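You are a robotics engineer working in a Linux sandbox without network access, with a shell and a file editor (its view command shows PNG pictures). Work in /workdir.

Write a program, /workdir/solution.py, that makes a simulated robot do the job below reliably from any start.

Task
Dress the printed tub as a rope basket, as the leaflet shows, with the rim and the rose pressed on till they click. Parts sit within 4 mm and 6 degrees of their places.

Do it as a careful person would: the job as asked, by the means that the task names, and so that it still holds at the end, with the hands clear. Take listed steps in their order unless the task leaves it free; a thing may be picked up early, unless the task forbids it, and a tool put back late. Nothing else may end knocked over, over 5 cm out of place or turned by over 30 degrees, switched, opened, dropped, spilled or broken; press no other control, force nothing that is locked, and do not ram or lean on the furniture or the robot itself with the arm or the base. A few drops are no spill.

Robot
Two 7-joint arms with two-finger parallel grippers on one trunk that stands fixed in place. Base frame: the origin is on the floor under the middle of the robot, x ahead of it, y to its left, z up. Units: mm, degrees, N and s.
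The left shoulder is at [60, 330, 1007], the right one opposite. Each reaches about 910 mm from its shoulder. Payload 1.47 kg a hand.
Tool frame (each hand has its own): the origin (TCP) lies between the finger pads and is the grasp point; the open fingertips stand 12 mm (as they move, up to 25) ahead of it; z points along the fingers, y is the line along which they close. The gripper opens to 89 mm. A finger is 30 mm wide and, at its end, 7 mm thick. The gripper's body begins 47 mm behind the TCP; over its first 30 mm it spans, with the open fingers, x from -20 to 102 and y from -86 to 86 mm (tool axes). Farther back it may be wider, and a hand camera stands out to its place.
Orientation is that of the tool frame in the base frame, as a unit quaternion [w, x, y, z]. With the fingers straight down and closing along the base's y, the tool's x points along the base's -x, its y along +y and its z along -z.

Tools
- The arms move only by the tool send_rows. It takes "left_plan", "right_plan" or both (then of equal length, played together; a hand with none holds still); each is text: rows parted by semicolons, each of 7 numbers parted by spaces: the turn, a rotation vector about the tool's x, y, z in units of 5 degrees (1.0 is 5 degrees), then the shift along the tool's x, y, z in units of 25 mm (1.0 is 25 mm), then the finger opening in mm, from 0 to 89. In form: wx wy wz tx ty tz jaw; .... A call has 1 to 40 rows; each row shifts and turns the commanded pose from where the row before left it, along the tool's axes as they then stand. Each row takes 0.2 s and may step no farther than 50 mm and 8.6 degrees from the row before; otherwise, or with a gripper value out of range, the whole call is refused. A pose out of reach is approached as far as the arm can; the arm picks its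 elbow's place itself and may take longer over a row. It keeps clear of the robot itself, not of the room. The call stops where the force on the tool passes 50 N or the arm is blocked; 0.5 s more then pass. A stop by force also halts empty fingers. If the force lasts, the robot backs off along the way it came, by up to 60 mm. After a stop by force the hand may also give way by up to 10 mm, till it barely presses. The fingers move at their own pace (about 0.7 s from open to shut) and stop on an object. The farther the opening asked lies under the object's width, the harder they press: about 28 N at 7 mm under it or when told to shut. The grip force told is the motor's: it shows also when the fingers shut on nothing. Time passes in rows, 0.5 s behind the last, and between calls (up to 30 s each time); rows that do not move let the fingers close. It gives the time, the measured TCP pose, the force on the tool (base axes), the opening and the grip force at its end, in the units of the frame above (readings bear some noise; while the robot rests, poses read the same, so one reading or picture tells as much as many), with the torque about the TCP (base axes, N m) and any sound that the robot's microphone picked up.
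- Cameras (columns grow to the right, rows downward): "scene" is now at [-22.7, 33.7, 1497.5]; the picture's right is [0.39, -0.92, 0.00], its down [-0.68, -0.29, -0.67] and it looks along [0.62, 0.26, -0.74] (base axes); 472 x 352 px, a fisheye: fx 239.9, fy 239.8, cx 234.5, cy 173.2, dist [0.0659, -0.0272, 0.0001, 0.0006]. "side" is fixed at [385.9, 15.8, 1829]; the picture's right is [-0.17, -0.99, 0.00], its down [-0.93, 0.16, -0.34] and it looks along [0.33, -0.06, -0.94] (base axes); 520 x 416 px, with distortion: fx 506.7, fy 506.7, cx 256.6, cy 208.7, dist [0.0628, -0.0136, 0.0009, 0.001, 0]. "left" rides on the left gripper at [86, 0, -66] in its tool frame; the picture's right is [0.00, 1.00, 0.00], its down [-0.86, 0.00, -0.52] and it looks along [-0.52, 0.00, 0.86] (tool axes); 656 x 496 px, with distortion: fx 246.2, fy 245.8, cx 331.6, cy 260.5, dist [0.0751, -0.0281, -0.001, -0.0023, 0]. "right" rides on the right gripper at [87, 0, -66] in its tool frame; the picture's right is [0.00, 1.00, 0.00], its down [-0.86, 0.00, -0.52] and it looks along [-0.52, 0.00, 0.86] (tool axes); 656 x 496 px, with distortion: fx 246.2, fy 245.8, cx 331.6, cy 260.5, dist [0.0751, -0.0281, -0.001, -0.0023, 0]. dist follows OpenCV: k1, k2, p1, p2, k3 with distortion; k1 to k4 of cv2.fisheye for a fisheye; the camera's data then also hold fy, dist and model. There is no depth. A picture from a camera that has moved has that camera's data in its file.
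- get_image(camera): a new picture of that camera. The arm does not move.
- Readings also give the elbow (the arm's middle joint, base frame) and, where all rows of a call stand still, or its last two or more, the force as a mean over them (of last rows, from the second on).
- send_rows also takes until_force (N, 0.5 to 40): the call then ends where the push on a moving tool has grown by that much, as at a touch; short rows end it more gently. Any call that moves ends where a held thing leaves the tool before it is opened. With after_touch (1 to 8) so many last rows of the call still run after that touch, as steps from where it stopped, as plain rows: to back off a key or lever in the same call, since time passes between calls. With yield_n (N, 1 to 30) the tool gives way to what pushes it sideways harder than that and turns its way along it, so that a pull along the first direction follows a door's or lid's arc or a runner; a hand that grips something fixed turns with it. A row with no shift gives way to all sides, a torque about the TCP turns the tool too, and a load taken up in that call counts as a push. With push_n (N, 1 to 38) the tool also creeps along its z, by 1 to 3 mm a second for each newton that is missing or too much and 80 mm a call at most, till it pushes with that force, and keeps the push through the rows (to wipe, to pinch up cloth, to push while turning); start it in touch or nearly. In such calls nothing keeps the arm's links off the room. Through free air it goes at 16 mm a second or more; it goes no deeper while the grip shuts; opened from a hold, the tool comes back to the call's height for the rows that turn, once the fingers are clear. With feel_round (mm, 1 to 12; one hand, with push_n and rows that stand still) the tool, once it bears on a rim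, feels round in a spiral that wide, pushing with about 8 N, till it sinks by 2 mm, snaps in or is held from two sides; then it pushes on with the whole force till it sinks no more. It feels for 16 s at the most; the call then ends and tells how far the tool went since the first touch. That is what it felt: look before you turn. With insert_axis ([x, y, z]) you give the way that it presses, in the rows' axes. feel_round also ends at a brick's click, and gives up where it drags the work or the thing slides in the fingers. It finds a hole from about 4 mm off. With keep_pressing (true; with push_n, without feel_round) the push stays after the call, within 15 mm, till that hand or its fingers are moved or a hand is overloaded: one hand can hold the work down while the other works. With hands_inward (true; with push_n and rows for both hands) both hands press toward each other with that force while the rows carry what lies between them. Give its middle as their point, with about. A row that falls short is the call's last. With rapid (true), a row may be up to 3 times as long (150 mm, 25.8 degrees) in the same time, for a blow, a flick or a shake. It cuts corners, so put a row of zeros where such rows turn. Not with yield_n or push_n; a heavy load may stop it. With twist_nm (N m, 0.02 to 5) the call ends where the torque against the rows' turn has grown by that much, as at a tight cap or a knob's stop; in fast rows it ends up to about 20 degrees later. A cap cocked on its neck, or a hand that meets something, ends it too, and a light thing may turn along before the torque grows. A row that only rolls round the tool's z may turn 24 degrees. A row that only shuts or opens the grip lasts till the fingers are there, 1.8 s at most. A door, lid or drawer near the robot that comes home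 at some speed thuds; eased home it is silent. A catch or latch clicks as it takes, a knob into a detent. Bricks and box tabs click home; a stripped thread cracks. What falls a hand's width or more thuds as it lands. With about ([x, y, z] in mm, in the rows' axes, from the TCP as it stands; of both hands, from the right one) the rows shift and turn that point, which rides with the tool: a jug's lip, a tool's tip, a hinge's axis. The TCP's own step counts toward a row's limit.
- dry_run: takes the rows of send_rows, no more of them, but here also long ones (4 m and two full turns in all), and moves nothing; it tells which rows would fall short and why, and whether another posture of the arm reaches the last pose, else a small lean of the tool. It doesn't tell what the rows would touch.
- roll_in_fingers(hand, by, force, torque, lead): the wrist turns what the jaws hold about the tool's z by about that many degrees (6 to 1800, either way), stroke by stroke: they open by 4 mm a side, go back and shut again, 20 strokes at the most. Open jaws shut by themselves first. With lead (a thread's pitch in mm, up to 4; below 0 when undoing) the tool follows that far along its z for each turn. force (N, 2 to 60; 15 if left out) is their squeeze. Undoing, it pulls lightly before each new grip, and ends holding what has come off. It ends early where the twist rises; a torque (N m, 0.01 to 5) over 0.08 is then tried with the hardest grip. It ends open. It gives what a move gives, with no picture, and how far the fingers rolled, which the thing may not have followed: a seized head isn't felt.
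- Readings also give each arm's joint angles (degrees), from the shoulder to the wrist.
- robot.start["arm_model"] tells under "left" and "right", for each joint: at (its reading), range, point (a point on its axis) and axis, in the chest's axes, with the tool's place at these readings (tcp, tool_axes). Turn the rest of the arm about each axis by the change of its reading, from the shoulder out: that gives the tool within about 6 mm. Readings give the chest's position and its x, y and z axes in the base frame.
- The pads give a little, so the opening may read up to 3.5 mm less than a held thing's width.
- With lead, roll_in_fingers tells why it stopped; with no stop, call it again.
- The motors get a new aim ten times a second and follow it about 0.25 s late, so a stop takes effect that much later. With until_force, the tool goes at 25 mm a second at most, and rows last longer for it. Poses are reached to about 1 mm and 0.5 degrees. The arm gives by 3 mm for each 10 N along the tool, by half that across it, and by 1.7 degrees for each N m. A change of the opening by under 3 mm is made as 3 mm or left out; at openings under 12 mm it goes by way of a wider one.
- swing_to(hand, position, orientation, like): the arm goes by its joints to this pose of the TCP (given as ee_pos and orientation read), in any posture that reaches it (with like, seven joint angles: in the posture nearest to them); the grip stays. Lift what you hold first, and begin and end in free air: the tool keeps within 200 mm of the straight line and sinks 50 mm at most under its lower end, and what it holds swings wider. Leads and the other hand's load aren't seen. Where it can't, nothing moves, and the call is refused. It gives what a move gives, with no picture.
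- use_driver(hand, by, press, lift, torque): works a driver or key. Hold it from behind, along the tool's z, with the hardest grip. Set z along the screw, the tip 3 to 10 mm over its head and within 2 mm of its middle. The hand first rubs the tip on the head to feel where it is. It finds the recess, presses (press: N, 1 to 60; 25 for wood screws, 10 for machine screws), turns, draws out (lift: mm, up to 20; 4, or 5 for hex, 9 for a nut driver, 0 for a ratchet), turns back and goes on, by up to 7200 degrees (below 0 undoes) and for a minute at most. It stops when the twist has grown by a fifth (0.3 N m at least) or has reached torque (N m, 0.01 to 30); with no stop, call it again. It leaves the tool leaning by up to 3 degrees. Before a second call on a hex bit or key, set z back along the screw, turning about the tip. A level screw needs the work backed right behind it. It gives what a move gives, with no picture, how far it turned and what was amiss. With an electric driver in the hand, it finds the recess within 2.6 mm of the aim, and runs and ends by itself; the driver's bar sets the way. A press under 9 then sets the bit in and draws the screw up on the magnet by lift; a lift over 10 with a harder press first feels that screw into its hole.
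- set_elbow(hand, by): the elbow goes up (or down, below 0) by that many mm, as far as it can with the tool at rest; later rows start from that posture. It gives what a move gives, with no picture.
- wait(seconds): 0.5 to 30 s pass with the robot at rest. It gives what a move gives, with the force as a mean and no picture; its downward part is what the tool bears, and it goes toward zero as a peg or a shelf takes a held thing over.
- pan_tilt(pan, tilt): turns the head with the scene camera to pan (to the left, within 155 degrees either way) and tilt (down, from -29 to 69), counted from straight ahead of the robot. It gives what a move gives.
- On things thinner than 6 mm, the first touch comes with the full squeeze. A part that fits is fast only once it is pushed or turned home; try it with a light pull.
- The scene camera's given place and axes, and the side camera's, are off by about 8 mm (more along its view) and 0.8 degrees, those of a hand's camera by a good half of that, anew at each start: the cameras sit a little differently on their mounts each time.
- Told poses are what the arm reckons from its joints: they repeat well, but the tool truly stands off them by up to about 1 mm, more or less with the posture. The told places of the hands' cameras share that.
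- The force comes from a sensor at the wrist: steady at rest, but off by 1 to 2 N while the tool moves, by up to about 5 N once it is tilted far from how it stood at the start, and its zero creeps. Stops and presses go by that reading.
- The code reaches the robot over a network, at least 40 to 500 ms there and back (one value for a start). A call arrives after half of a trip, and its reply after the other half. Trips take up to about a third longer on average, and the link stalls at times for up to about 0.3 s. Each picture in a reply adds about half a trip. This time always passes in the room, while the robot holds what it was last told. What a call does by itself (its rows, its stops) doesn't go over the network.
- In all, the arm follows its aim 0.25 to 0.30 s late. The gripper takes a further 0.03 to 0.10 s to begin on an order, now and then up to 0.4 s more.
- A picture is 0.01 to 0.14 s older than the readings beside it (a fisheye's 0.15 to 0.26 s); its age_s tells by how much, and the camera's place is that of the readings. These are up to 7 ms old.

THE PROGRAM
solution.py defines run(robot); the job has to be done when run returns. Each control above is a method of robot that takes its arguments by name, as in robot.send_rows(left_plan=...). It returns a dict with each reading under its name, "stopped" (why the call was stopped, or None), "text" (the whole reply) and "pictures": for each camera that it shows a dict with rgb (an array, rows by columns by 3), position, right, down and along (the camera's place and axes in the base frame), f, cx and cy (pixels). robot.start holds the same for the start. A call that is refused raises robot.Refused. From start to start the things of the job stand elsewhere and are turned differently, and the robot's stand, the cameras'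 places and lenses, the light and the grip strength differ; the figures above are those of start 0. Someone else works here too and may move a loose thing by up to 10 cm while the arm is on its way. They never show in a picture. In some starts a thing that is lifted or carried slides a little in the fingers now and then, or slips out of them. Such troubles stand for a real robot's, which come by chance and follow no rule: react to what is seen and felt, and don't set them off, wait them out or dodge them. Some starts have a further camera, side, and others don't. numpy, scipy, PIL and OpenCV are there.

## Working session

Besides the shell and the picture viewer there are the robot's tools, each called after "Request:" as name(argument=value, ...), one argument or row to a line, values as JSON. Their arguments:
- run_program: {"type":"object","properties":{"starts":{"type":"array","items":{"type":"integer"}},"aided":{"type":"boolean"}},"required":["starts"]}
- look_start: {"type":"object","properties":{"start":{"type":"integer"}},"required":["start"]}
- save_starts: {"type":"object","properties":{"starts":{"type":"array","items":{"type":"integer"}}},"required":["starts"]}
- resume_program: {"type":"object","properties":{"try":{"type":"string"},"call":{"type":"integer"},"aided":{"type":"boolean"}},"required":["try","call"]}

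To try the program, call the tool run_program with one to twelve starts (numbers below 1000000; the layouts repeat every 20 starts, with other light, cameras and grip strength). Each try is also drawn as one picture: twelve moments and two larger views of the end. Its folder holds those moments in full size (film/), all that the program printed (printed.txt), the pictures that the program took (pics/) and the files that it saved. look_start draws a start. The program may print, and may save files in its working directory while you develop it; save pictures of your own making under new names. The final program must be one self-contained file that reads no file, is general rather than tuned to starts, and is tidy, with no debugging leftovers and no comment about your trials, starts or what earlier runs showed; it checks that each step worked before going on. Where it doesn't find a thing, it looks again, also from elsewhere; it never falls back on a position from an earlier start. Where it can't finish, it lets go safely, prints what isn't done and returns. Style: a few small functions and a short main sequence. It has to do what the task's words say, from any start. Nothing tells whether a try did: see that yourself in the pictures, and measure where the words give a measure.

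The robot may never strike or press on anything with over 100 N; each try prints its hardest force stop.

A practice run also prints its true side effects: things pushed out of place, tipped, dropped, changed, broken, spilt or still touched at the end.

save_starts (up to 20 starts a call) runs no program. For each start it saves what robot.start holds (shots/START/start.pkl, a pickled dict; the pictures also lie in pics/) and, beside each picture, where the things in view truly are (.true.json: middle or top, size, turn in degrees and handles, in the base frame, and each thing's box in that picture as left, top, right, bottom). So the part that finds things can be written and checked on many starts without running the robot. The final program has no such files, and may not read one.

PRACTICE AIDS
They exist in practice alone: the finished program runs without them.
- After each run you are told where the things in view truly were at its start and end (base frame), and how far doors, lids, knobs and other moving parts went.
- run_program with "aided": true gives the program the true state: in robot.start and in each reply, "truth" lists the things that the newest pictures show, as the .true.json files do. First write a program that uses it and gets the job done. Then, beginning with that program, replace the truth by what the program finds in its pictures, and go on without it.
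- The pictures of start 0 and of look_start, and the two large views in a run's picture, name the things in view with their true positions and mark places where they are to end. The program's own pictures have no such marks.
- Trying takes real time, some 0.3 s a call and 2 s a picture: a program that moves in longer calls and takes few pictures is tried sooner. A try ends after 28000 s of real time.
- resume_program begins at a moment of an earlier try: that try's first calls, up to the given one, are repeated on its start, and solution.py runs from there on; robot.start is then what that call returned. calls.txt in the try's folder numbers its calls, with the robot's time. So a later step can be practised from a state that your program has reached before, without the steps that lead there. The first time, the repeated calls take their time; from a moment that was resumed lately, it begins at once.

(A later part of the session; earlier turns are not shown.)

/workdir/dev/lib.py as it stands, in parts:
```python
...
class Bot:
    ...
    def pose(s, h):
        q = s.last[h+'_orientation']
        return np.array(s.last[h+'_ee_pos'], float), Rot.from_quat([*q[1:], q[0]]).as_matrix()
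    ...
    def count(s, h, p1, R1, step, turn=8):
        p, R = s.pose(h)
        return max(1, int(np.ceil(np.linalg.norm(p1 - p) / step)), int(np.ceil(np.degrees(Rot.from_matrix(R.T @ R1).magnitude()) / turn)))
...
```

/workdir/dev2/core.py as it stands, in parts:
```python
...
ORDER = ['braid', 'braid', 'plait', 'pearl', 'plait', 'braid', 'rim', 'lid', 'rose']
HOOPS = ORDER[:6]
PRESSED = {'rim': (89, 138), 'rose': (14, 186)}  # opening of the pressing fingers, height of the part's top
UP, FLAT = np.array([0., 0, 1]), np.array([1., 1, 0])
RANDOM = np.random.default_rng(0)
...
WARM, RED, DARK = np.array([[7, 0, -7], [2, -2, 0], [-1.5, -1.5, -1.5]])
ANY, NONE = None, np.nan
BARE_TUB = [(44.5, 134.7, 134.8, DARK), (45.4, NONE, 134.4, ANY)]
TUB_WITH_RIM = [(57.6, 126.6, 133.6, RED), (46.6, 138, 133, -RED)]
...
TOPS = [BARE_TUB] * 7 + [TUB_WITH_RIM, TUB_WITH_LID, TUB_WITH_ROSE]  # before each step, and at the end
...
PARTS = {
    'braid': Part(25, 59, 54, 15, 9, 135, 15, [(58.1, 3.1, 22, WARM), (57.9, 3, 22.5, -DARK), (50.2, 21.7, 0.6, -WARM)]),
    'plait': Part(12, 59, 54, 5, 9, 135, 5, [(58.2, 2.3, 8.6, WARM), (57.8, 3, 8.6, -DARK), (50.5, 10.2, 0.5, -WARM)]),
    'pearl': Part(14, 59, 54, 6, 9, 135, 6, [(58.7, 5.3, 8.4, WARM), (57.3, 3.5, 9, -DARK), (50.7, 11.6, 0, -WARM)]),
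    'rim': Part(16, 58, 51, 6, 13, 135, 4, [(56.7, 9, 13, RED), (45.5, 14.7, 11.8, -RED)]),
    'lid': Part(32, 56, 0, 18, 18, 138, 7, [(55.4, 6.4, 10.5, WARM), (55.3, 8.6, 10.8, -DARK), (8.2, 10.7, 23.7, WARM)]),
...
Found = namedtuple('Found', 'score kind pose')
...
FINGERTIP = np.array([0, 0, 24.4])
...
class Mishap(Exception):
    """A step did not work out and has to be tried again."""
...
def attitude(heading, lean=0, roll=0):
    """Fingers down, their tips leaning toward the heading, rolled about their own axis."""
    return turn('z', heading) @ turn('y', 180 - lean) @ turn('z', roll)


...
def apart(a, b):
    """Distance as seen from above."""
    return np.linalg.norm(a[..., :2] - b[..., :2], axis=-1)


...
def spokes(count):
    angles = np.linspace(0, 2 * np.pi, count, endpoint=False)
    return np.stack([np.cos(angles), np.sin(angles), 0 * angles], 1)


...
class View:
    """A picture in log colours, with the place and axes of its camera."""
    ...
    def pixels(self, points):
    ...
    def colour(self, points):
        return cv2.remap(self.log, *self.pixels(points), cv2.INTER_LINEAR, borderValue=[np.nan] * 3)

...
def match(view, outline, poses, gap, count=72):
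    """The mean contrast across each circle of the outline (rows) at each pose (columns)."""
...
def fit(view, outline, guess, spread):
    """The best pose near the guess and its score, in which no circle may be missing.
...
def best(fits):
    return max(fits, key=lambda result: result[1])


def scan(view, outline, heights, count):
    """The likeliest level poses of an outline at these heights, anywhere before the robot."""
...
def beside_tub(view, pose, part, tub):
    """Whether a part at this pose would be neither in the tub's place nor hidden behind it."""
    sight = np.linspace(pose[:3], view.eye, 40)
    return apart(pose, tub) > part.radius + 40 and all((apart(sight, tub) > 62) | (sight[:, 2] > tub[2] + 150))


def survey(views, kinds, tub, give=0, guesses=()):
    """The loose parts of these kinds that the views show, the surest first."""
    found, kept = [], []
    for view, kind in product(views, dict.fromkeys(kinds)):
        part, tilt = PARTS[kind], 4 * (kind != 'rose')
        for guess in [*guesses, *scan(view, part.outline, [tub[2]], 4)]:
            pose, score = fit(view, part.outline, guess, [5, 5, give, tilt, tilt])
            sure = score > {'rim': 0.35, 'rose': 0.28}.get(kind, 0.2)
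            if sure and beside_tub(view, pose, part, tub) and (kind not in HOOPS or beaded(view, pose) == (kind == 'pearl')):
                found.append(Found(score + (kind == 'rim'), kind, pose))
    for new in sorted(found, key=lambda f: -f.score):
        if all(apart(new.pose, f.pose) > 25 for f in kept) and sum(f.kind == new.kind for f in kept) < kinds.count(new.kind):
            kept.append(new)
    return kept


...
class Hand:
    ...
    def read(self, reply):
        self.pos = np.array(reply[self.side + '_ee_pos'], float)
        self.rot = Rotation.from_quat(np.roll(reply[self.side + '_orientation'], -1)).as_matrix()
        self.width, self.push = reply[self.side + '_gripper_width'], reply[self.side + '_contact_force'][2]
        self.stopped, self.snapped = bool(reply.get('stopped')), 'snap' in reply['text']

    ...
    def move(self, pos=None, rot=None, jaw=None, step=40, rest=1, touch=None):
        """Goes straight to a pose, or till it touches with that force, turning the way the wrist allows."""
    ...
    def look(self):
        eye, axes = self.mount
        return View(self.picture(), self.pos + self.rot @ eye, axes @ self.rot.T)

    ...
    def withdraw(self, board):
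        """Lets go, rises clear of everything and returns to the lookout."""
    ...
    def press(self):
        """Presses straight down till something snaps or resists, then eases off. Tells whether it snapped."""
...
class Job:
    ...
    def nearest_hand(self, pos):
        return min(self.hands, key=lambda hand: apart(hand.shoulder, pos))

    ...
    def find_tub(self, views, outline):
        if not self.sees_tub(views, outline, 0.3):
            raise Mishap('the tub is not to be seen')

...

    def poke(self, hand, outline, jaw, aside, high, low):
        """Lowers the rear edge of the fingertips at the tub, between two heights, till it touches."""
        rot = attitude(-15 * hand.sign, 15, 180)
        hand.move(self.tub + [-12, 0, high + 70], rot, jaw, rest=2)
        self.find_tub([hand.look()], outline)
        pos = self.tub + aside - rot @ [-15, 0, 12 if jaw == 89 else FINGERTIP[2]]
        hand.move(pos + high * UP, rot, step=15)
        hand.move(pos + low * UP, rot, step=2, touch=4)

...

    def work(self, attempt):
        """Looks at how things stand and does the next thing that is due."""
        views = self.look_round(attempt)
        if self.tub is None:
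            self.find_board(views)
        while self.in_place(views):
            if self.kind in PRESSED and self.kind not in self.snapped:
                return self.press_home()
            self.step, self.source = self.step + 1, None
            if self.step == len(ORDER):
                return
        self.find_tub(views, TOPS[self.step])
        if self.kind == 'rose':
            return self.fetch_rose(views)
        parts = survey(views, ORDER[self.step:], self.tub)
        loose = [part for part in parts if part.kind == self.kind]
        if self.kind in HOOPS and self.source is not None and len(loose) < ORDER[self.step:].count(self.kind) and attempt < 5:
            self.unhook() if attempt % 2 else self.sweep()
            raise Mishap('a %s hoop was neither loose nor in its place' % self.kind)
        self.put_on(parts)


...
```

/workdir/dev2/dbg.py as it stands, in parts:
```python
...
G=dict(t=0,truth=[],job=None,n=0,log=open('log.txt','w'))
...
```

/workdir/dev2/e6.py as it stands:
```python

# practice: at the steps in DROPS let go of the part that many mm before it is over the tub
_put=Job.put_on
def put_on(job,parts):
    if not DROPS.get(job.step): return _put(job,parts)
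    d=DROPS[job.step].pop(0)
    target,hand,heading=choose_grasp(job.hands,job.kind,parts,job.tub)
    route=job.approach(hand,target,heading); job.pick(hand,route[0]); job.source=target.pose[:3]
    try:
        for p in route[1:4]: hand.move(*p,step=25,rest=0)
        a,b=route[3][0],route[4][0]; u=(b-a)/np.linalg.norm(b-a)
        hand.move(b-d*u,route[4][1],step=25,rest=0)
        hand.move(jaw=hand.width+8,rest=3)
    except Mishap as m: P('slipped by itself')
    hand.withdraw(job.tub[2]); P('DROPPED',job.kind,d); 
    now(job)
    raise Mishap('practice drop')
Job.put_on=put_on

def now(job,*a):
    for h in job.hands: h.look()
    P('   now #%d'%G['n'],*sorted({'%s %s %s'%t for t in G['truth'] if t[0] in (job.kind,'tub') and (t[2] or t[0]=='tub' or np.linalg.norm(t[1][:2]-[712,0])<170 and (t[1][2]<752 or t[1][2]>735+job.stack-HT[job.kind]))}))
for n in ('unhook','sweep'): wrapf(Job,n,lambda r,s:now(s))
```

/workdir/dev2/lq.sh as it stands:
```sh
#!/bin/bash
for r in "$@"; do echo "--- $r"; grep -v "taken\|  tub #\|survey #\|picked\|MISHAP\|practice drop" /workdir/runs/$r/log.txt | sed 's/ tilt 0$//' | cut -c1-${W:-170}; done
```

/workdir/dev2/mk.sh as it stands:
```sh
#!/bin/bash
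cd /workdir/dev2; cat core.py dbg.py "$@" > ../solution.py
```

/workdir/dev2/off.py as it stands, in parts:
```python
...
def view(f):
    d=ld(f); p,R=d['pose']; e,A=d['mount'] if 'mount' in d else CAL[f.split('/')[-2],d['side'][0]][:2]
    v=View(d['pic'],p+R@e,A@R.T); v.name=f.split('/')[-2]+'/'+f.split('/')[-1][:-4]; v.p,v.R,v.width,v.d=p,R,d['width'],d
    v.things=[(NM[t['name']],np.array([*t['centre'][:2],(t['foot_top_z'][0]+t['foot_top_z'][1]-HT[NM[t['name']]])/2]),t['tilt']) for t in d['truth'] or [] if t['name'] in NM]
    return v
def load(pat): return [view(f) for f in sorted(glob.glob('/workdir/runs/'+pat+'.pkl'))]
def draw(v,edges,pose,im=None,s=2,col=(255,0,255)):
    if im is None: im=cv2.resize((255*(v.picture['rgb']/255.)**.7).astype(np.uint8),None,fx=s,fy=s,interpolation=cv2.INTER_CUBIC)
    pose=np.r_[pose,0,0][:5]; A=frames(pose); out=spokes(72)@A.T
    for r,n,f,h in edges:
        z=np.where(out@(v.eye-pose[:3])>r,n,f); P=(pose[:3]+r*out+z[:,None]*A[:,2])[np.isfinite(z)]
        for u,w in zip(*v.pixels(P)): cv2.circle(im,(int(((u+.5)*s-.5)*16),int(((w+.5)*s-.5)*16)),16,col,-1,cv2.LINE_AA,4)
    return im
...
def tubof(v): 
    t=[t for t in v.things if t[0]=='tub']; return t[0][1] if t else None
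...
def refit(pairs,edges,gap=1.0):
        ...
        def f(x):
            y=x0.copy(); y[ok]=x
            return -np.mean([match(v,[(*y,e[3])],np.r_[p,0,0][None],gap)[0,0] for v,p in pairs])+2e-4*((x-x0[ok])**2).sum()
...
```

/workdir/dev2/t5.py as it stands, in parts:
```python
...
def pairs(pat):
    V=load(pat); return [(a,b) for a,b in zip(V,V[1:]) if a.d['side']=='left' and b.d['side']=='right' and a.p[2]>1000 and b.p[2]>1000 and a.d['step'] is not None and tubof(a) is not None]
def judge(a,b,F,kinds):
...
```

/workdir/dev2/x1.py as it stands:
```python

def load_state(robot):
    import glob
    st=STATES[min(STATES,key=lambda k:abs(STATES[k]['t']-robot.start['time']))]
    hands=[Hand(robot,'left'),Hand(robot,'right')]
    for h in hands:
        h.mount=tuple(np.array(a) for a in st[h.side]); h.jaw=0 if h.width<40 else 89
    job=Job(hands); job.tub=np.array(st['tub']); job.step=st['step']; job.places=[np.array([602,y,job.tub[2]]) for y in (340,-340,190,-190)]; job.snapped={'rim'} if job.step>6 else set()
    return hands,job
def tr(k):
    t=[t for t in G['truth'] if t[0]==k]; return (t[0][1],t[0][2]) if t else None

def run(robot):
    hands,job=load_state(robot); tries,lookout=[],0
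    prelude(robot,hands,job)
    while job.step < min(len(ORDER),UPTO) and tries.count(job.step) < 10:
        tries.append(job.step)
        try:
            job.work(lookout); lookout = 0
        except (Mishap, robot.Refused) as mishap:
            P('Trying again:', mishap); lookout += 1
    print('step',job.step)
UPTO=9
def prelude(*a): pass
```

```bash
cd /workdir/dev2; cat > t25.py <<'EOF'
from off import *
C=[('023_start2/01[6-8]*',[665,-149]),('023_start8/02[4-6]*',[665,-147]),('031_start19/02[7-9]*',[655,151]),('032_start16/01[6-8]*',[646,-198]),('044_start40/0[12][890126]_*',[640,115])]
ims=[]
for pat,xy in C:
  for v in load(pat):
    t=[t for t in v.things if t[0]=='plait' and apart(t[1],np.array(xy))<6]
    if not t or not 2<t[0][2]<178: continue
    tilt=min(t[0][2],180-t[0][2]); o=PARTS['plait'].outline
    R=[fit(v,o,np.r_[xy,749,tilt*s[:2]],[3,3,0,3,3]) for s in spokes(8)]
    p,s=best(R)
    t0=time.time(); sv=survey([v],['plait','pearl','braid','lid'],np.array([712,0,749.]))
    print(v.name,tilt,'best',p,'%.2f'%s,match(v,o,p[None],1.5)[:,0].round(2).tolist(),'| survey',[('%.2f'%f.score,f.kind,f.pose.round().tolist()) for f in sv if apart(f.pose,p)<25],'%.1fs'%(time.time()-t0))
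    im=draw(v,o,p); u,w=v.pixels(p[:3]); ims.append(cv2.resize(cv2.getRectSubPix(im,(360,360),(float(2*u),float(2*w))),(240,240),interpolation=cv2.INTER_AREA))
while len(ims)%5: ims.append(ims[0]*0)
cv2.imwrite('/workdir/v/tilt.png',np.vstack([np.hstack(ims[i:i+5]) for i in range(0,len(ims),5)])[...,::-1])
EOF
python t25.py
```

```text
023_start2/016_l_plait 8 best [ 674.1 -134.1  770.7  -20.3    8. ] 0.07 [0.03, 0.13, 0.05] | survey [] 3.5s
023_start2/017_r_plait 8 best [ 665.3 -146.8  757.7   -2.6    8.2] 0.29 [0.15, 0.51, 0.2] | survey [('0.29', 'plait', [665.0, -147.0, 757.0, -2.0, 8.0])] 3.2s
023_start2/018_l_plait 8 best [ 665.  -149.   757.1    8.     0. ] 0.00 [0.0, 0.0, 0.0] | survey [] 3.6s
023_start8/024_l_plait 8 best [ 688.  -119.5  757.7   -8.4    1.8] 0.05 [0.06, 0.22, 0.02] | survey [] 3.2s
023_start8/025_r_plait 8 best [ 665.3 -145.1  757.4   -2.8    7.8] 0.27 [0.16, 0.45, 0.21] | survey [('0.27', 'plait', [665.0, -145.0, 757.0, -3.0, 8.0])] 3.3s
023_start8/026_l_plait 8 best [ 665.7 -147.4  757.3   -6.3    5.2] 0.20 [0.09, 0.36, 0.14] | survey [] 3.5s
031_start19/027_l_plait 13 best [654.9 149.3 763.4   6.3 -12.8] 0.37 [0.27, 0.54, 0.29] | survey [('0.37', 'plait', [655.0, 149.0, 762.0, 3.0, -12.0])] 3.2s
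031_start19/028_r_plait 13 best [656.5 148.4 763.8   5.7 -13.6] 0.35 [0.26, 0.54, 0.24] | survey [('0.35', 'plait', [657.0, 149.0, 763.0, 6.0, -13.0])] 3.3s
031_start19/029_l_plait 13 best [655.9 151.  762.2   4.1 -12.5] 0.43 [0.34, 0.58, 0.37] | survey [('0.43', 'plait', [656.0, 151.0, 762.0, 4.0, -12.0])] 3.4s
032_start16/016_l_plait 13 best [ 650.  -200.3  763.7    7.2   12.7] 0.12 [0.1, 0.12, 0.13] | survey [] 3.0s
032_start16/017_r_plait 13 best [ 647.5 -196.5  757.5    4.5   -7.1] 0.23 [0.24, 0.3, 0.14] | survey [('0.27', 'braid', [645.0, -196.0, 753.0, 3.0, 2.0])] 2.8s
032_start16/018_l_plait 13 best [ 646.4 -193.7  762.5    0.6   13.4] 0.24 [0.09, 0.51, 0.11] | survey [] 3.3s
044_start40/018_l_plait 15 best [644.  116.3 762.9   0.8 -13.8] 0.22 [0.07, 0.56, 0.09] | survey [] 3.4s
044_start40/019_r_plait 15 best [640.6 118.2 768.6   6.2 -18.7] 0.13 [0.1, 0.24, 0.05] | survey [] 3.5s
044_start40/020_l_plait 15 best [643.1 117.3 765.7   2.  -16.5] 0.27 [0.09, 0.59, 0.12] | survey [] 3.6s
044_start40/021_r_plait 15 best [640.8 116.4 765.5   5.1 -15.6] 0.30 [0.13, 0.54, 0.21] | survey [] 3.7s
044_start40/022_l_plait 15 best [647.1 112.4 765.3   8.6 -13.8] 0.17 [0.13, 0.31, 0.08] | survey [] 3.4s
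044_start40/026_l_plait 15 best [643.  117.8 764.7   2.2 -15.5] 0.15 [0.05, 0.49, 0.14] | survey [] 3.4s
044_start40/028_l_plait 15 best [642.9 118.1 760.7   0.3 -11.6] 0.25 [0.13, 0.47, 0.17] | survey [] 3.3s
044_start40/029_l_plait 15 best [643.8 117.5 762.4   0.8 -13.3] 0.22 [0.08, 0.56, 0.07] | survey [] 3.5s
```

View /workdir/v/tilt.png

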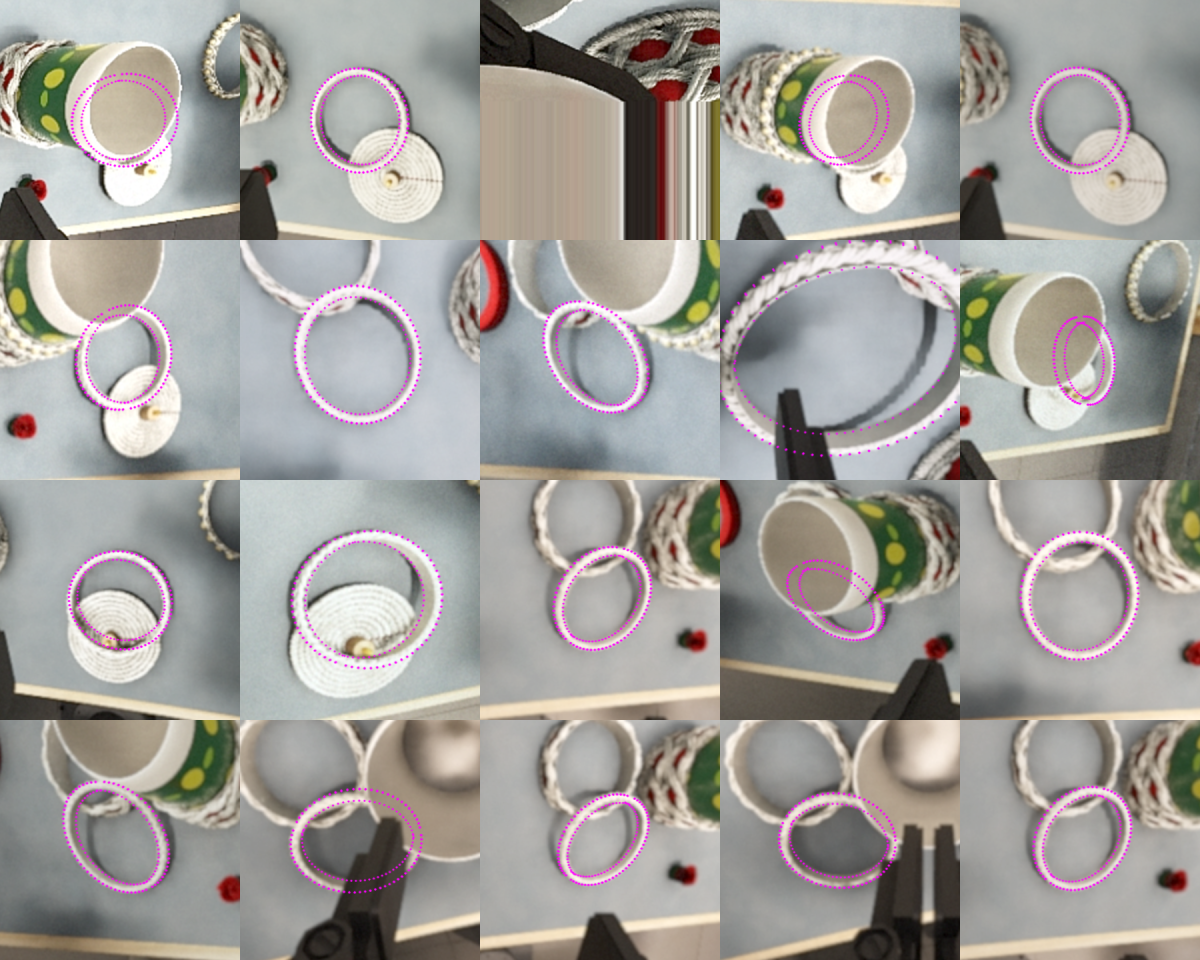

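```bash
cd /workdir/dev2; nproc; free -g | head -2; cat t5.py; ls /workdir/runs/03[123]*/*.pkl | wc -l
```

```text
2
               total        used        free      shared  buff/cache   available
Mem:               3           0           2           0           1           3
from off import *
def pairs(pat):
    V=load(pat); return [(a,b) for a,b in zip(V,V[1:]) if a.d['side']=='left' and b.d['side']=='right' and a.p[2]>1000 and b.p[2]>1000 and a.d['step'] is not None and tubof(a) is not None]
def judge(a,b,F,kinds):
    tub=tubof(a); T=[]
    for t in a.things+b.things:
        if t[0]!='tub' and apart(t[1],tub)>30 and not any(t[0]==u[0] and apart(t[1],u[1])<3 for u in T): T.append(t)
    out=[];E=[]
    for t in T:
        f=[f for f in F if apart(f.pose,t[1])<15]
        if not f: out.append('MISS %s %s t%d'%t)
        elif f[0].kind!=t[0]: out.append('WRONG %s as %s %.2f'%(t[0],f[0].kind,f[0].score))
        else: E.append(np.r_[f[0].pose[:3]-t[1],np.hypot(*f[0].pose[3:])-t[2],f[0].score])
    out+=['FALSE %s %s %.2f'%(f.kind,f.pose,f.score) for f in F if all(apart(f.pose,t[1])>15 for t in T)]
    return out,E
if __name__=='__main__':
  spread=eval(sys.argv[1]); EE=[]; t0=time.time(); n=0
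  for run in sys.argv[2:]:
    for a,b in pairs(run):
        kinds=ORDER[a.d['step']:]
        F=survey([a,b],kinds,tubof(a),spread); o,E=judge(a,b,F,kinds); EE+=E; n+=1
        if o: print(a.name,o)
  EE=np.array(EE); print(n,'pairs',(time.time()-t0)/n,'sd',EE.std(0),'max',abs(EE).max(0),'min score %.2f'%EE[:,4].min())
1576
```

```bash
cd /workdir/dev2; cat > t26.py <<'EOF'
from off import *
import os
def contrast(self, inner, outer, hue):
    change = self.colour(inner) - self.colour(outer)
    amount = 3 * np.linalg.norm(change, axis=-1) if hue is ANY else (change @ np.atleast_2d(hue).T).max(-1)
    return np.nan_to_num(amount / (1 + abs(amount)))
View.contrast=contrast
def variant(name,o):
    a,b,c=o
    if name=='A': return o
    if name=='B': return [(*a[:3],WARM-DARK*.5),b,(*c[:3],-WARM+DARK*.5)]
    if name=='C': return [(*a[:3],np.array([WARM,-DARK*.5])),b,(*c[:3],np.array([-WARM,DARK*.5]))]
    if name=='D': return [(*a[:3],WARM-DARK),(*c[:3],-WARM+DARK*.5)]
    if name=='E': return [(*a[:3],WARM-DARK*.25),b,(*c[:3],-WARM+DARK*.25)]
    if name=='F': return [(*a[:3],WARM-DARK),(*c[:3],-WARM+DARK)]
def views():
    F=[]
    for r in sorted(glob.glob('/workdir/runs/03[123]*'))+['/workdir/runs/044_start40']:
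        f=sorted(glob.glob(r+'/*_plait.pkl'))
        F+=f[2:3]+f[-2:-1] if '044' not in r else []
    F+=[glob.glob('/workdir/runs/%s*.pkl'%p)[0] for p in ['023_start2/017','023_start8/025','031_start19/027','032_start16/017','032_start16/018','044_start40/020','044_start40/021','044_start40/029']]
    return F
for name in sys.argv[1:]:
    TP=[];FP=[];TT=[];E=[];t0=time.time()
    for f in views():
        v=view(f); tub=np.array([712,0,749.]); o=variant(name,PARTS['plait'].outline)
        R=[fit(v,o,g,[5,5,0,4,4]) for g in scan(v,o,[749],6)]
        R=[r for r in R if beside_tub(v,r[0],PARTS['plait'],tub)]
        rings=[t for t in v.things if t[0] in('plait','braid','pearl','rim','lid')]
        for p,s in R:
            d=[apart(p,t[1]) for t in rings]
            if not d or min(d)>25: FP.append((round(s,2),v.name[4:],p[:2].round().tolist()))
            else:
                t=rings[int(np.argmin(d))]
                if t[0]=='plait' and t[2] in(0,180): TP.append(s); E.append(p-np.r_[t[1],0,0])
                elif t[0]=='plait': TT.append((v.name[9:-8],round(s,2),round(np.hypot(*p[3:]))))
    print(name,'TP',len(TP),np.sort(TP)[:6].round(2).tolist(),'med %.2f'%np.median(TP),'sd',np.std(E,0),'\n   FP',[(float(a),b,c) for a,b,c in sorted(FP)[::-1][:5]],'\n   tilted',[(a,float(b),c) for a,b,c in TT],'%.0fs'%(time.time()-t0),flush=True)
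EOF
export OMP_NUM_THREADS=1 OPENBLAS_NUM_THREADS=1; python t26.py A B C > /tmp/a.txt & python t26.py D E F > /tmp/b.txt; wait; cat /tmp/a.txt /tmp/b.txt
```

```text
A TP 41 [0.13, 0.23, 0.25, 0.28, 0.32, 0.32] med 0.39 sd [2.1 4.  0.8 1.6 1.1] 
   FP [(0.15, 'start8/025_r_plait', [606.0, 33.0]), (0.15, 'start16/018_l_plait', [573.0, 227.0]), (0.14, 'start29/017_l_plait', [623.0, -74.0]), (0.13, 'start48/025_l_plait', [628.0, -67.0]), (0.13, 'start47/025_l_plait', [629.0, -69.0])] 
   tilted [('16/017', 0.22, 8), ('2/017', 0.29, 8), ('8/025', 0.27, 8), ('19/027', 0.37, 13), ('16/017', 0.22, 8), ('16/018', 0.24, 13)] 84s
B TP 41 [0.35, 0.35, 0.41, 0.42, 0.44, 0.44] med 0.50 sd [2.1 4.1 0.6 1.5 0.9] 
   FP [(0.41, 'start33/020_l_plait', [600.0, -288.0]), (0.19, 'start8/025_r_plait', [568.0, -87.0]), (0.18, 'start39/033_l_plait', [572.0, -110.0]), (0.17, 'start49/021_l_plait', [475.0, 90.0]), (0.16, 'start47/025_l_plait', [629.0, -68.0])] 
   tilted [('16/017', 0.41, 15), ('2/017', 0.42, 8), ('8/025', 0.39, 8), ('19/027', 0.5, 13), ('16/017', 0.41, 15), ('16/018', 0.39, 14), ('40/020', 0.51, 17), ('40/021', 0.45, 16), ('40/029', 0.44, 15)] 84s
C TP 41 [0.31, 0.32, 0.37, 0.37, 0.38, 0.38] med 0.46 sd [2.1 3.9 0.8 1.7 1. ] 
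   FP [(0.39, 'start33/020_l_plait', [600.0, -288.0]), (0.32, 'start8/025_r_plait', [777.0, 333.0]), (0.23, 'start39/033_l_plait', [578.0, -103.0]), (0.21, 'start29/025_l_plait', [628.0, -70.0]), (0.21, 'start28/032_l_plait', [780.0, 439.0])] 
   tilted [('16/017', 0.46, 18), ('2/017', 0.4, 8), ('8/025', 0.35, 9), ('19/027', 0.44, 14), ('16/017', 0.46, 18), ('16/018', 0.42, 13), ('40/020', 0.49, 18), ('40/021', 0.44, 15), ('40/029', 0.44, 15)] 97s
D TP 41 [0.37, 0.38, 0.43, 0.44, 0.47, 0.49] med 0.54 sd [2.1 4.4 0.9 1.5 0.8] 
   FP [(0.45, 'start33/020_l_plait', [600.0, -287.0]), (0.2, 'start39/033_l_plait', [573.0, -110.0]), (0.19, 'start8/025_r_plait', [568.0, -87.0]), (0.19, 'start33/028_l_plait', [781.0, 519.0]), (0.19, 'start33/025_l_plait', [778.0, 511.0])] 
   tilted [('16/017', 0.42, 21), ('2/017', 0.44, 8), ('8/025', 0.4, 8), ('19/027', 0.54, 13), ('16/017', 0.42, 20), ('16/018', 0.39, 13), ('40/020', 0.54, 17), ('40/021', 0.47, 16), ('40/029', 0.46, 16)] 59s
E TP 41 [0.3, 0.3, 0.36, 0.39, 0.4, 0.4] med 0.46 sd [2.1 4.  0.6 1.5 0.9] 
   FP [(0.34, 'start33/020_l_plait', [600.0, -289.0]), (0.17, 'start8/025_r_plait', [606.0, 33.0]), (0.15, 'start8/025_r_plait', [568.0, -87.0]), (0.15, 'start47/025_l_plait', [629.0, -68.0]), (0.15, 'start47/017_l_plait', [625.0, -69.0])] 
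   tilted [('16/017', 0.33, 14), ('2/017', 0.37, 8), ('8/025', 0.34, 8), ('19/027', 0.45, 13), ('16/017', 0.33, 14), ('16/018', 0.34, 14), ('40/020', 0.42, 17), ('40/021', 0.39, 16), ('40/029', 0.36, 15)] 84s
F TP 41 [0.4, 0.41, 0.43, 0.48, 0.51, 0.53] med 0.59 sd [2.  4.3 0.9 1.4 1. ] 
   FP [(0.52, 'start33/020_l_plait', [600.0, -287.0]), (0.22, 'start39/033_l_plait', [573.0, -108.0]), (0.2, 'start8/025_r_plait', [568.0, -87.0]), (0.2, 'start28/032_l_plait', [576.0, -385.0]), (0.2, 'start16/018_l_plait', [576.0, 234.0])] 
   tilted [('16/017', 0.54, 20), ('2/017', 0.47, 9), ('8/025', 0.44, 10), ('19/027', 0.6, 13), ('16/017', 0.54, 20), ('16/018', 0.42, 10), ('40/020', 0.6, 17), ('40/021', 0.51, 17), ('40/029', 0.52, 16)] 61s
```

```bash
cd /workdir/dev2; cat > t27.py <<'EOF'
from off import *
from t5 import pairs,judge
name=sys.argv[1]
if name!='A':
    k={'B':.5,'F':1.}[name]; ROPE=WARM-DARK*k
    for kind in ('braid','plait','pearl','lid'):
        o=PARTS[kind].outline
        PARTS[kind]=PARTS[kind]._replace(outline=[(*c[:3],ROPE if (c[3]==WARM).all() else -ROPE if (c[3]==-WARM).all() else c[3]) for c in o])
runs=[r.split('/')[-1] for r in sorted(glob.glob('/workdir/runs/03[123]*'))]
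S={};t0=time.time()
for i,run in enumerate(runs):
    P=[p for p in pairs(run+'/*') if p[0].d['step']<7]
    a,b=P[(i*3)%len(P)]
    kinds=ORDER[a.d['step']:8]; F=survey([a,b],kinds,tubof(a))
    o,E=judge(a,b,F,kinds); o=[x for x in o if 'MISS rose' not in x]
    for f in F: S.setdefault(f.kind,[]).append(f.score)
    if o: print(a.name,o,flush=True)
print(name,{k:(len(v),np.sort(v)[:3].round(2).tolist()) for k,v in S.items()},time.time()-t0)
E={}
for run in runs:
    for v in load(run+'/*'):
        k=v.name.split('_')[-1]
        if k in('braid','plait','pearl','lid') and v.p[2]<880 and v.width>20:
            T=[t for t in v.things if t[0]==k and t[2] in (0,180)]
            if not T: continue
            t=min(T,key=lambda t:apart(t[1],v.p))
            if apart(t[1],v.p)>75: continue
            p,s=fit(v,PARTS[k].outline,t[1]+np.random.uniform(-4,4,3)*FLAT,[5,5,2.5,4,4]); u=(t[1]-v.p)*FLAT; u/=np.linalg.norm(u); e=p[:3]-t[1]
            E.setdefault(k,[]).append([e@u,e@np.cross(UP,u),e[2],np.hypot(*p[3:]),s])
np.set_printoptions(precision=2)
for k,e in E.items(): e=np.array(e); print(k,len(e),'mean',e.mean(0),'sd',e.std(0),'max',abs(e).max(0),'min score',e[:,4].min().round(2))
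EOF
export OMP_NUM_THREADS=1 OPENBLAS_NUM_THREADS=1; python t27.py A > /tmp/a.txt & python t27.py B > /tmp/b.txt; wait; cat /tmp/a.txt /tmp/b.txt; python - <<'EOF'
from off import *
v=load('033_start33/020*')[0]; print(v.things)
EOF
```

```text
032_start33/016_l_braid ['MISS lid [ 602. -190.  749.] t0', 'FALSE lid [ 599.7 -159.5  751.     1.5    1.4] 0.44']
032_start24/028_l_plait ['WRONG braid as plait 0.51']
[('tub', array([712.,   0., 749.]), 0), ('braid', array([712.,  -2., 782.]), 0), ('braid', array([ 752., -190.,  749.]), 0), ('plait', array([711.,   0., 807.]), 0), ('pearl', array([712.,   4., 906.]), 0), ('plait', array([ 602., -340.,  749.]), 0), ('braid', array([710.,   0., 757.]), 0), ('lid', array([ 602., -190.,  749.]), 0), ('rim', array([752., 340., 749.]), 0), ('rose', array([587., -20., 749.]), 0)]Traceback (most recent call last):
  File "/workdir/dev2/t27.py", line 12, in <module>
    P=[p for p in pairs(run+'/*') if p[0].d['step']<7]
                  ~~~~~^^^^^^^^^^
  File "/workdir/dev2/t5.py", line 3, in pairs
    V=load(pat); return [(a,b) for a,b in zip(V,V[1:]) if a.d['side']=='left' and b.d['side']=='right' and a.p[2]>1000 and b.p[2]>1000 and a.d['step'] is not None and tubof(a) is not None]
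  File "/workdir/dev2/off.py", line 16, in load
    def load(pat): return [view(f) for f in sorted(glob.glob('/workdir/runs/'+pat+'.pkl'))]
                           ~~~~^^^
  File "/workdir/dev2/off.py", line 12, in view
    d=ld(f); p,R=d['pose']; e,A=d['mount'] if 'mount' in d else CAL[f.split('/')[-2],d['side'][0]][:2]
                            ^^^
TypeError: cannot unpack non-iterable NoneType object
Traceback (most recent call last):
  File "/workdir/dev2/t27.py", line 12, in <module>
    P=[p for p in pairs(run+'/*') if p[0].d['step']<7]
                  ~~~~~^^^^^^^^^^
  File "/workdir/dev2/t5.py", line 3, in pairs
    V=load(pat); return [(a,b) for a,b in zip(V,V[1:]) if a.d['side']=='left' and b.d['side']=='right' and a.p[2]>1000 and b.p[2]>1000 and a.d['step'] is not None and tubof(a) is not None]
  File "/workdir/dev2/off.py", line 16, in load
    def load(pat): return [view(f) for f in sorted(glob.glob('/workdir/runs/'+pat+'.pkl'))]
                           ~~~~^^^
  File "/workdir/dev2/off.py", line 12, in view
    d=ld(f); p,R=d['pose']; e,A=d['mount'] if 'mount' in d else CAL[f.split('/')[-2],d['side'][0]][:2]
                            ^^^
TypeError: cannot unpack non-iterable NoneType object
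```

```bash
cd /workdir/dev2; sed -i "s|sorted(glob.glob('/workdir/runs/'+pat+'.pkl'))\]|sorted(glob.glob('/workdir/runs/'+pat+'.pkl')) if 'cal' not in f or 'cal' in pat]|" off.py; grep mount ../runs/032_start33/log.txt; sed -i "s|03\[123\]\*'))\]|03[123]*')) if '032_start33' not in r]|; s|    a,b=P\[|    if not P: continue\n    a,b=P[|" t27.py
export OMP_NUM_THREADS=1 OPENBLAS_NUM_THREADS=1; python t27.py A > /tmp/a.txt 2>&1 & python t27.py B > /tmp/b.txt 2>&1; wait; cat /tmp/a.txt /tmp/b.txt
```

```text
A {'rim': (28, [1.6, 1.64, 1.65]), 'plait': (29, [0.42, 0.43, 0.44]), 'lid': (29, [0.42, 0.42, 0.43]), 'pearl': (15, [0.43, 0.47, 0.47]), 'braid': (35, [0.33, 0.34, 0.35])} 166.84811639785767
braid 89 mean [-0.41 -0.04 -0.06  0.61  0.45] sd [1.36 1.23 0.63 0.31 0.04] max [12.36  9.53  2.2   1.47  0.51] min score 0.28
plait 61 mean [-0.19 -0.15 -0.09  0.66  0.52] sd [0.47 0.65 0.53 0.39 0.02] max [1.27 1.7  1.97 1.7  0.6 ] min score 0.47
pearl 29 mean [ 0.32  0.7  -1.21  0.72  0.49] sd [0.56 0.9  0.84 0.25 0.01] max [1.54 3.14 3.38 1.23 0.51] min score 0.47
lid 30 mean [ 0.18 -0.18 -0.31  0.43  0.59] sd [0.5  0.53 0.54 0.16 0.01] max [1.05 1.3  1.33 0.83 0.62] min score 0.56
032_start24/028_l_plait ['WRONG braid as plait 0.51']
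B {'rim': (28, [1.6, 1.64, 1.65]), 'plait': (30, [0.51, 0.53, 0.55]), 'pearl': (15, [0.51, 0.54, 0.54]), 'lid': (29, [0.46, 0.46, 0.48]), 'braid': (34, [0.4, 0.4, 0.42])} 157.84144711494446
braid 89 mean [-0.28 -0.12  0.14  0.64  0.46] sd [1.3  1.22 0.63 0.38 0.05] max [11.71  9.49  1.99  2.2   0.54] min score 0.33
plait 61 mean [ 0.02 -0.09 -0.02  0.82  0.55] sd [0.47 0.64 0.49 0.32 0.02] max [1.07 1.72 1.42 1.6  0.62] min score 0.52
pearl 29 mean [ 0.5   0.95 -1.3   0.96  0.51] sd [0.57 0.88 0.9  0.31 0.01] max [1.82 3.07 3.53 1.73 0.53] min score 0.47
lid 30 mean [ 0.67 -0.34 -0.79  0.55  0.62] sd [0.5  0.55 0.57 0.23 0.02] max [1.59 1.69 1.95 1.08 0.66] min score 0.59
```

```bash
cd /workdir/dev2; cat > t28.py <<'EOF'
from off import *
name=sys.argv[1]
if name!='A':
    k={'B':.5,'F':1.,'E':.25}[name]; ROPE=WARM-DARK*k
    for kind in ('braid','plait','pearl'):
        o=PARTS[kind].outline
        PARTS[kind]=PARTS[kind]._replace(outline=[(*c[:3],ROPE if (c[3]==WARM).all() else -ROPE if (c[3]==-WARM).all() else c[3]) for c in o])
runs=[r.split('/')[-1] for r in sorted(glob.glob('/workdir/runs/03[123]*')) if '032_start33' not in r]
M={}
for run in runs:
    for i,v in enumerate(load(run+'/*_[bp]*')):
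        hover=v.p[2]<880 and v.width>20
        if not hover and (v.p[2]<1000 or i%3): continue
        for t in v.things:
            if t[0] not in('braid','plait') or t[2] not in(0,180) or t[1][2]>752: continue
            if apart(t[1],v.p)>(75 if hover else 400) or (not hover and t[1][1]*v.p[1]<0): continue
            s={k:fit(v,PARTS[k].outline,t[1],[5,5,2.5*hover,4,4])[1] for k in('braid','plait')}
            M.setdefault((t[0],hover),[]).append((round(float(2*s[t[0]]-sum(s.values())),3),v.name[2:],t[1][:2].tolist()))
for k,m in M.items(): print(name,k,len(m),'median',np.median([x[0] for x in m]),sorted(m)[:3])
EOF
export OMP_NUM_THREADS=1 OPENBLAS_NUM_THREADS=1; python t28.py A > /tmp/a.txt 2>&1 & python t28.py B > /tmp/b.txt 2>&1; wait; cat /tmp/a.txt /tmp/b.txt
```

```text
A ('braid', np.False_) 112 median 0.09 [(0.04, '1_start15/020_l_pearl', [752.0, 190.0]), (0.047, '2_start15/005_l_braid', [602.0, 190.0]), (0.05, '1_start15/005_l_braid', [602.0, 190.0])]
A ('plait', np.False_) 92 median 0.1305 [(0.03, '3_start40/017_l_plait', [602.0, 340.0]), (0.042, '3_start33/014_r_braid', [602.0, -340.0]), (0.043, '3_start40/005_l_braid', [602.0, 340.0])]
A ('braid', True) 89 median 0.187 [(0.047, '3_start48/027_l_braid', [668.0, 156.0]), (0.088, '3_start40/027_l_braid', [602.0, 190.0]), (0.099, '1_start11/014_l_braid', [602.0, 190.0])]
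A ('plait', True) 61 median 0.209 [(0.156, '1_start19/015_r_plait', [602.0, -340.0]), (0.162, '3_start47/023_r_plait', [602.0, -340.0]), (0.165, '1_start16/015_r_plait', [602.0, -340.0])]
B ('braid', np.False_) 112 median 0.004 [(-0.033, '2_start28/020_l_plait', [602.0, 190.0]), (-0.032, '2_start24/005_l_braid', [602.0, 190.0]), (-0.03, '3_start40/017_l_plait', [602.0, 190.0])]
B ('plait', np.False_) 92 median 0.1845 [(0.076, '1_start13/017_r_plait', [587.0, -314.0]), (0.087, '2_start22/014_r_braid', [602.0, -340.0]), (0.092, '3_start40/017_l_plait', [602.0, 340.0])]
B ('braid', True) 89 median 0.087 [(-0.001, '3_start40/027_l_braid', [602.0, 190.0]), (0.023, '1_start11/014_l_braid', [602.0, 190.0]), (0.026, '1_start16/011_l_braid', [602.0, 190.0])]
B ('plait', True) 61 median 0.193 [(0.116, '1_start10/031_r_plait', [602.0, -340.0]), (0.123, '2_start16/015_r_plait', [602.0, -340.0]), (0.137, '3_start45/015_r_plait', [602.0, -340.0])]
```

```bash
cd /workdir/dev2; cat > t29.py <<'EOF'
from off import *
ROPE=WARM-DARK*float(sys.argv[1])
runs=[r.split('/')[-1] for r in sorted(glob.glob('/workdir/runs/03[123]*')) if '032_start33' not in r]
for kind in ('braid','plait','pearl'):
    o=[(*c[:3],ROPE if (c[3]==WARM).all() else -ROPE if (c[3]==-WARM).all() else c[3]) for c in PARTS[kind].outline]
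    P=[]
    for run in runs[::2]:
        for i,v in enumerate(load(run+'/*_[bp]*')):
            hover=v.p[2]<880 and v.width>20
            if not hover and (v.p[2]<1000 or i%5): continue
            for t in v.things:
                if t[0]!=kind or t[2] not in(0,180) or t[1][2]>752: continue
                if apart(t[1],v.p)>(75 if hover else 400) or (not hover and t[1][1]*v.p[1]<0): continue
                P.append((v,t[1] if hover else fit(v,PARTS[kind].outline,t[1],[4,4,0,0,0])[0][:3]))
    print(kind,len(P)); refit(P,o,1.2); sys.stdout.flush(); del P
EOF
export OMP_NUM_THREADS=1 OPENBLAS_NUM_THREADS=1; python t28.py E > /tmp/a.txt 2>&1 & python t29.py .25 > /tmp/b.txt 2>&1; wait; cat /tmp/a.txt /tmp/b.txt
```

```text
E ('braid', np.False_) 112 median 0.048 [(0.001, '1_start15/020_l_pearl', [752.0, 190.0]), (0.004, '2_start15/005_l_braid', [602.0, 190.0]), (0.004, '2_start15/017_l_plait', [602.0, 190.0])]
E ('plait', np.False_) 92 median 0.165 [(0.072, '3_start40/017_l_plait', [602.0, 340.0]), (0.075, '2_start22/014_r_braid', [602.0, -340.0]), (0.083, '3_start40/005_l_braid', [602.0, 340.0])]
E ('braid', True) 89 median 0.106 [(0.042, '3_start40/027_l_braid', [602.0, 190.0]), (0.056, '1_start11/014_l_braid', [602.0, 190.0]), (0.068, '1_start13/011_l_braid', [602.0, 190.0])]
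E ('plait', True) 61 median 0.203 [(0.139, '3_start33/023_r_plait', [602.0, -340.0]), (0.14, '2_start16/015_r_plait', [602.0, -340.0]), (0.15, '3_start45/015_r_plait', [602.0, -340.0])]
braid 96
     [58.4  3.1 21.7] 0.40 -> 0.40
     [57.9  1.9 22.5] 0.40 -> 0.40
     [50.3 22.1  1.1] 0.39 -> 0.40
plait 69
     [58.4  3.2  8.4] 0.49 -> 0.49
     [57.8  3.9  8.7] 0.60 -> 0.60
     [50.5 10.   1.5] 0.47 -> 0.48
pearl 30
     [58.8  4.7  7.9] 0.44 -> 0.44
     [56.1  7.1 10.3] 0.42 -> 0.46
     [50.6 11.7  0.6] 0.47 -> 0.48
```

```bash
cd /workdir/dev2; python - <<'EOF'
s=open('core.py').read()
def rep(a,b):
    global s
    assert s.count(a)==1,(a,s.count(a)); s=s.replace(a,b)
rep("ANY, NONE = None, np.nan\n","ROPE, ANY, NONE = WARM - DARK / 4, None, np.nan\n")
rep("[(58.1, 3.1, 22, WARM), (57.9, 3, 22.5, -DARK), (50.2, 21.7, 0.6, -WARM)]","[(58.3, 3.1, 21.8, ROPE), (57.9, 2.4, 22.5, -DARK), (50.3, 22, 1, -ROPE)]")
rep("[(58.2, 2.3, 8.6, WARM), (57.8, 3, 8.6, -DARK), (50.5, 10.2, 0.5, -WARM)]","[(58.3, 2.8, 8.5, ROPE), (57.8, 3.4, 8.6, -DARK), (50.5, 10.1, 1, -ROPE)]")
rep("[(58.7, 5.3, 8.4, WARM), (57.3, 3.5, 9, -DARK), (50.7, 11.6, 0, -WARM)]","[(58.8, 4.8, 8, ROPE), (57.3, 3.5, 9, -DARK), (50.6, 11.7, 0.5, -ROPE)]")
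rep("{'rim': 0.35, 'rose': 0.28}.get(kind, 0.2)","{'rim': 0.35, 'rose': 0.28}.get(kind, 0.22)")
rep("Found(score + (kind == 'rim'), kind, pose)","Found(score + {'rim': 1, 'braid': 0.04}.get(kind, 0), kind, pose)")
rep("""PRESSED = {'rim': (89, 138), 'rose': (14, 186)}  # opening of the pressing fingers, height of the part's top
""","""PRESSED = {'rim': (89, 12, 138), 'rose': (14, 24.4, 186)}  # opening and length of the pressing fingers, top of the part
""")
a=s.index("    def poke("); b=s.index("    def work(")
s=s[:a]+'''    def poke(self, hand, outline, jaw, point, high, low):
        """Lowers a point of the tool along the tub's axis, between two heights, till something touches."""
        rot = attitude(-15 * hand.sign, 15, 180)
        hand.move(self.tub + [-12, 0, high + 70], rot, jaw, rest=2)
        self.find_tub([hand.look()], outline)
        pos = self.tub - rot @ point
        hand.move(pos + high * UP, rot, step=15)
        hand.move(pos + low * UP, rot, step=2, touch=4)

    def press_home(self):
        """Presses the rim or the rose, which lies in its place, till it snaps."""
        hand, (jaw, length, top) = self.hands[0 if self.tub[1] > -20 else 1], PRESSED[self.kind]
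        try:
            self.poke(hand, TOPS[self.step + 1], jaw, [-15, 0, length], top + 9, top - 5)
            if not hand.press():
                raise Mishap('the %s does not snap' % self.kind)
            self.snapped.add(self.kind)
        finally:
            hand.withdraw(self.tub[2])

    def unhook(self, hand):
        """Pinches the raised side of a hoop that is hooked on the tub's lip, which levels it, and lets it go."""
        try:
            self.poke(hand, BARE_TUB, 89, FINGERTIP + [0, 20 * hand.sign, 0], 175, 141)
            hand.move(hand.pos - 34 * hand.sign * hand.rot[:, 1], jaw=24, step=5)
            hand.move(jaw=0, rest=3)
        finally:
            hand.withdraw(self.tub[2])

    def sweep(self):
        """Strokes down either side of the tub with a finger, to free a hoop that sticks there."""
        for hand in self.hands:
            try:
                self.poke(hand, BARE_TUB, 40, FINGERTIP + [-15, 33.5 * hand.sign, 0], 150, max(75, self.stack + 2))
            finally:
                hand.withdraw(self.tub[2])

'''+s[b:]
rep("self.unhook() if attempt % 2 else self.sweep()","self.unhook(self.nearest_hand(2 * self.tub - self.source)) if attempt % 2 else self.sweep()")
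open('core.py','w').write(s)
s=open('e6.py').read()
rep("lambda r,s:now(s))","lambda r,s,*a:now(s))")
rep("now(job)\n","now(job)\n    if not any(t[0]==job.kind and t[1][2]>850 for t in G['truth']): P('   fell off')\n")
open('e6.py','w').write(s)
EOF
cat > e4.py <<'EOF'
DROPS={1:[14],2:[14],3:[30],4:[8],5:[20]}
UPTO=6
EOF
sed -i 's/tries.count(job.step) < 10/tries.count(job.step) < 7/' x1.py
./mk.sh states.py x1.py e6.py e4.py
```

```text
(no output)
```

Request:
resume_program(
  try="033_start40",
  call=30,
  aided=true,
)

```text
start 40: the program ran to its end; ended at 521 s after 190 calls; force stops 0; side effects: none; picture: runs/045_start40/film.png
truly, at the start (base frame, mm): printed tub middle [712.0, 0.0, 816.0], turned -90.0 degrees; braid hoop middle [602.0, 190.0, 761.0], turned -90.0 degrees; braid hoop middle [752.0, -190.0, 761.0], turned -90.0 degrees; plait hoop middle [602.0, 340.0, 755.0], turned -90.0 degrees; pearl hoop middle [752.0, -340.0, 756.0], turned -90.0 degrees; plait hoop middle [602.0, -340.0, 755.0], turned -90.0 degrees; braid hoop middle [752.0, 190.0, 761.0], turned -90.0 degrees; coiled tub lid middle [602.0, -190.0, 765.0], turned -90.0 degrees; satin rim middle [752.0, 340.0, 757.0], turned -90.0 degrees; rose knob middle [587.0, -20.0, 762.0], turned -90.0 degrees
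truly, at the end (base frame, mm): printed tub middle [709.0, -1.0, 816.0], turned -88.0 degrees; braid hoop middle [709.0, -2.0, 794.0], turned -88.0 degrees; braid hoop middle [709.0, -2.0, 769.0], turned -88.0 degrees; plait hoop middle [708.0, 0.0, 813.0], turned -86.0 degrees; pearl hoop middle [709.0, -3.0, 826.0], turned 131.0 degrees; plait hoop middle [708.0, -1.0, 839.0], turned -88.0 degrees; braid hoop middle [707.0, -1.0, 857.0], turned -87.0 degrees; coiled tub lid middle [602.0, -190.0, 765.0], turned -90.0 degrees; satin rim middle [709.0, -1.0, 880.0], turned -91.0 degrees; rose knob middle [587.0, -20.0, 762.0], turned -90.0 degrees; grey work board middle [677.0, 0.0, 744.0], turned -90.0 degrees
step 6
```

```bash
cd /workdir/dev2; ./lq.sh 045_start40
```

```text
--- 045_start40
78 == step 1 braid in place False ([36, 35], 58)
78    grasp [754.6 190.5] left -27
116 DROPPED braid 14
116    now #5 braid [703. 137. 749.] 180 tub [712.   0. 749.] 0
116    fell off
122 == step 1 braid in place False ([36, 36], 58)
122    grasp [602.1 192. ] left -27
166      left [665.2  27.7 908.8] F 1.0 w 8.9 ['stopped in row 20 (left hand): the force on the tool changed by as much as '] 
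175 == step 1 braid in place True ([61, 60], 58)
175 == step 2 plait in place False ([61, 60], 70)
175    grasp [605.  340.4] left -27
215 DROPPED plait 14
215    now #14 plait [707.  32. 856.] 64 tub [712.   0. 749.] 0
219 == step 2 plait in place False ([72, 60], 70)
239    poke right [711.7 -20.  913.3] (89, array([  0. , -20. ,  24.4]), 175, 141)
250    now #19 plait [708.   0. 807.] 0 tub [708.  -1. 749.] 0
250 Trying again: a plait hoop was neither loose nor in its place
255 == step 2 plait in place True ([72, 74], 70)
255 == step 3 pearl in place False ([73, 74], 84)
255    grasp [ 748.5 -336.4] right 27
297 DROPPED pearl 30
297    now #24 pearl [ 717. -138.  749.] 180 tub [708.  -1. 749.] 0
297    fell off
303 == step 3 pearl in place False ([72, 71], 84)
303    grasp [ 717.4 -135.7] right -13
344      right [657.1 -17.4 908.8] F 0.1 w 8.9 ['stopped in row 13 (right hand): the force on the tool changed by as much as'] 
352 == step 3 pearl in place True ([87, 83], 84)
352 == step 4 plait in place False ([87, 83], 96)
352    grasp [ 602.1 -336.8] right 27
388 DROPPED plait 8
388    now #33 plait [707.  -1. 833.] 0 tub [709.  -1. 749.] 0
388    fell off
394 == step 4 plait in place True ([98, 97], 96)
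394 == step 5 braid in place False ([98, 97], 121)
394    grasp [706.  136.8] left -27
428 DROPPED braid 20
428    now #38 braid [685. 146. 749.] 0 tub [709.  -1. 749.] 0
428    fell off
433 == step 5 braid in place False ([97, 96], 121)
433    grasp [686.6 146.2] left -27
471      left [662.1  25.4 908.7] F 0.7 w 8.9 ['stopped in row 19 (left hand): the force on the tool changed by as much as '] 
479 == step 5 braid in place True ([112, 112], 121)
479 == step 6 rim in place False [-12.4 125.4   0. ] 0.09
479    grasp [753.5 341.2] left -27
```

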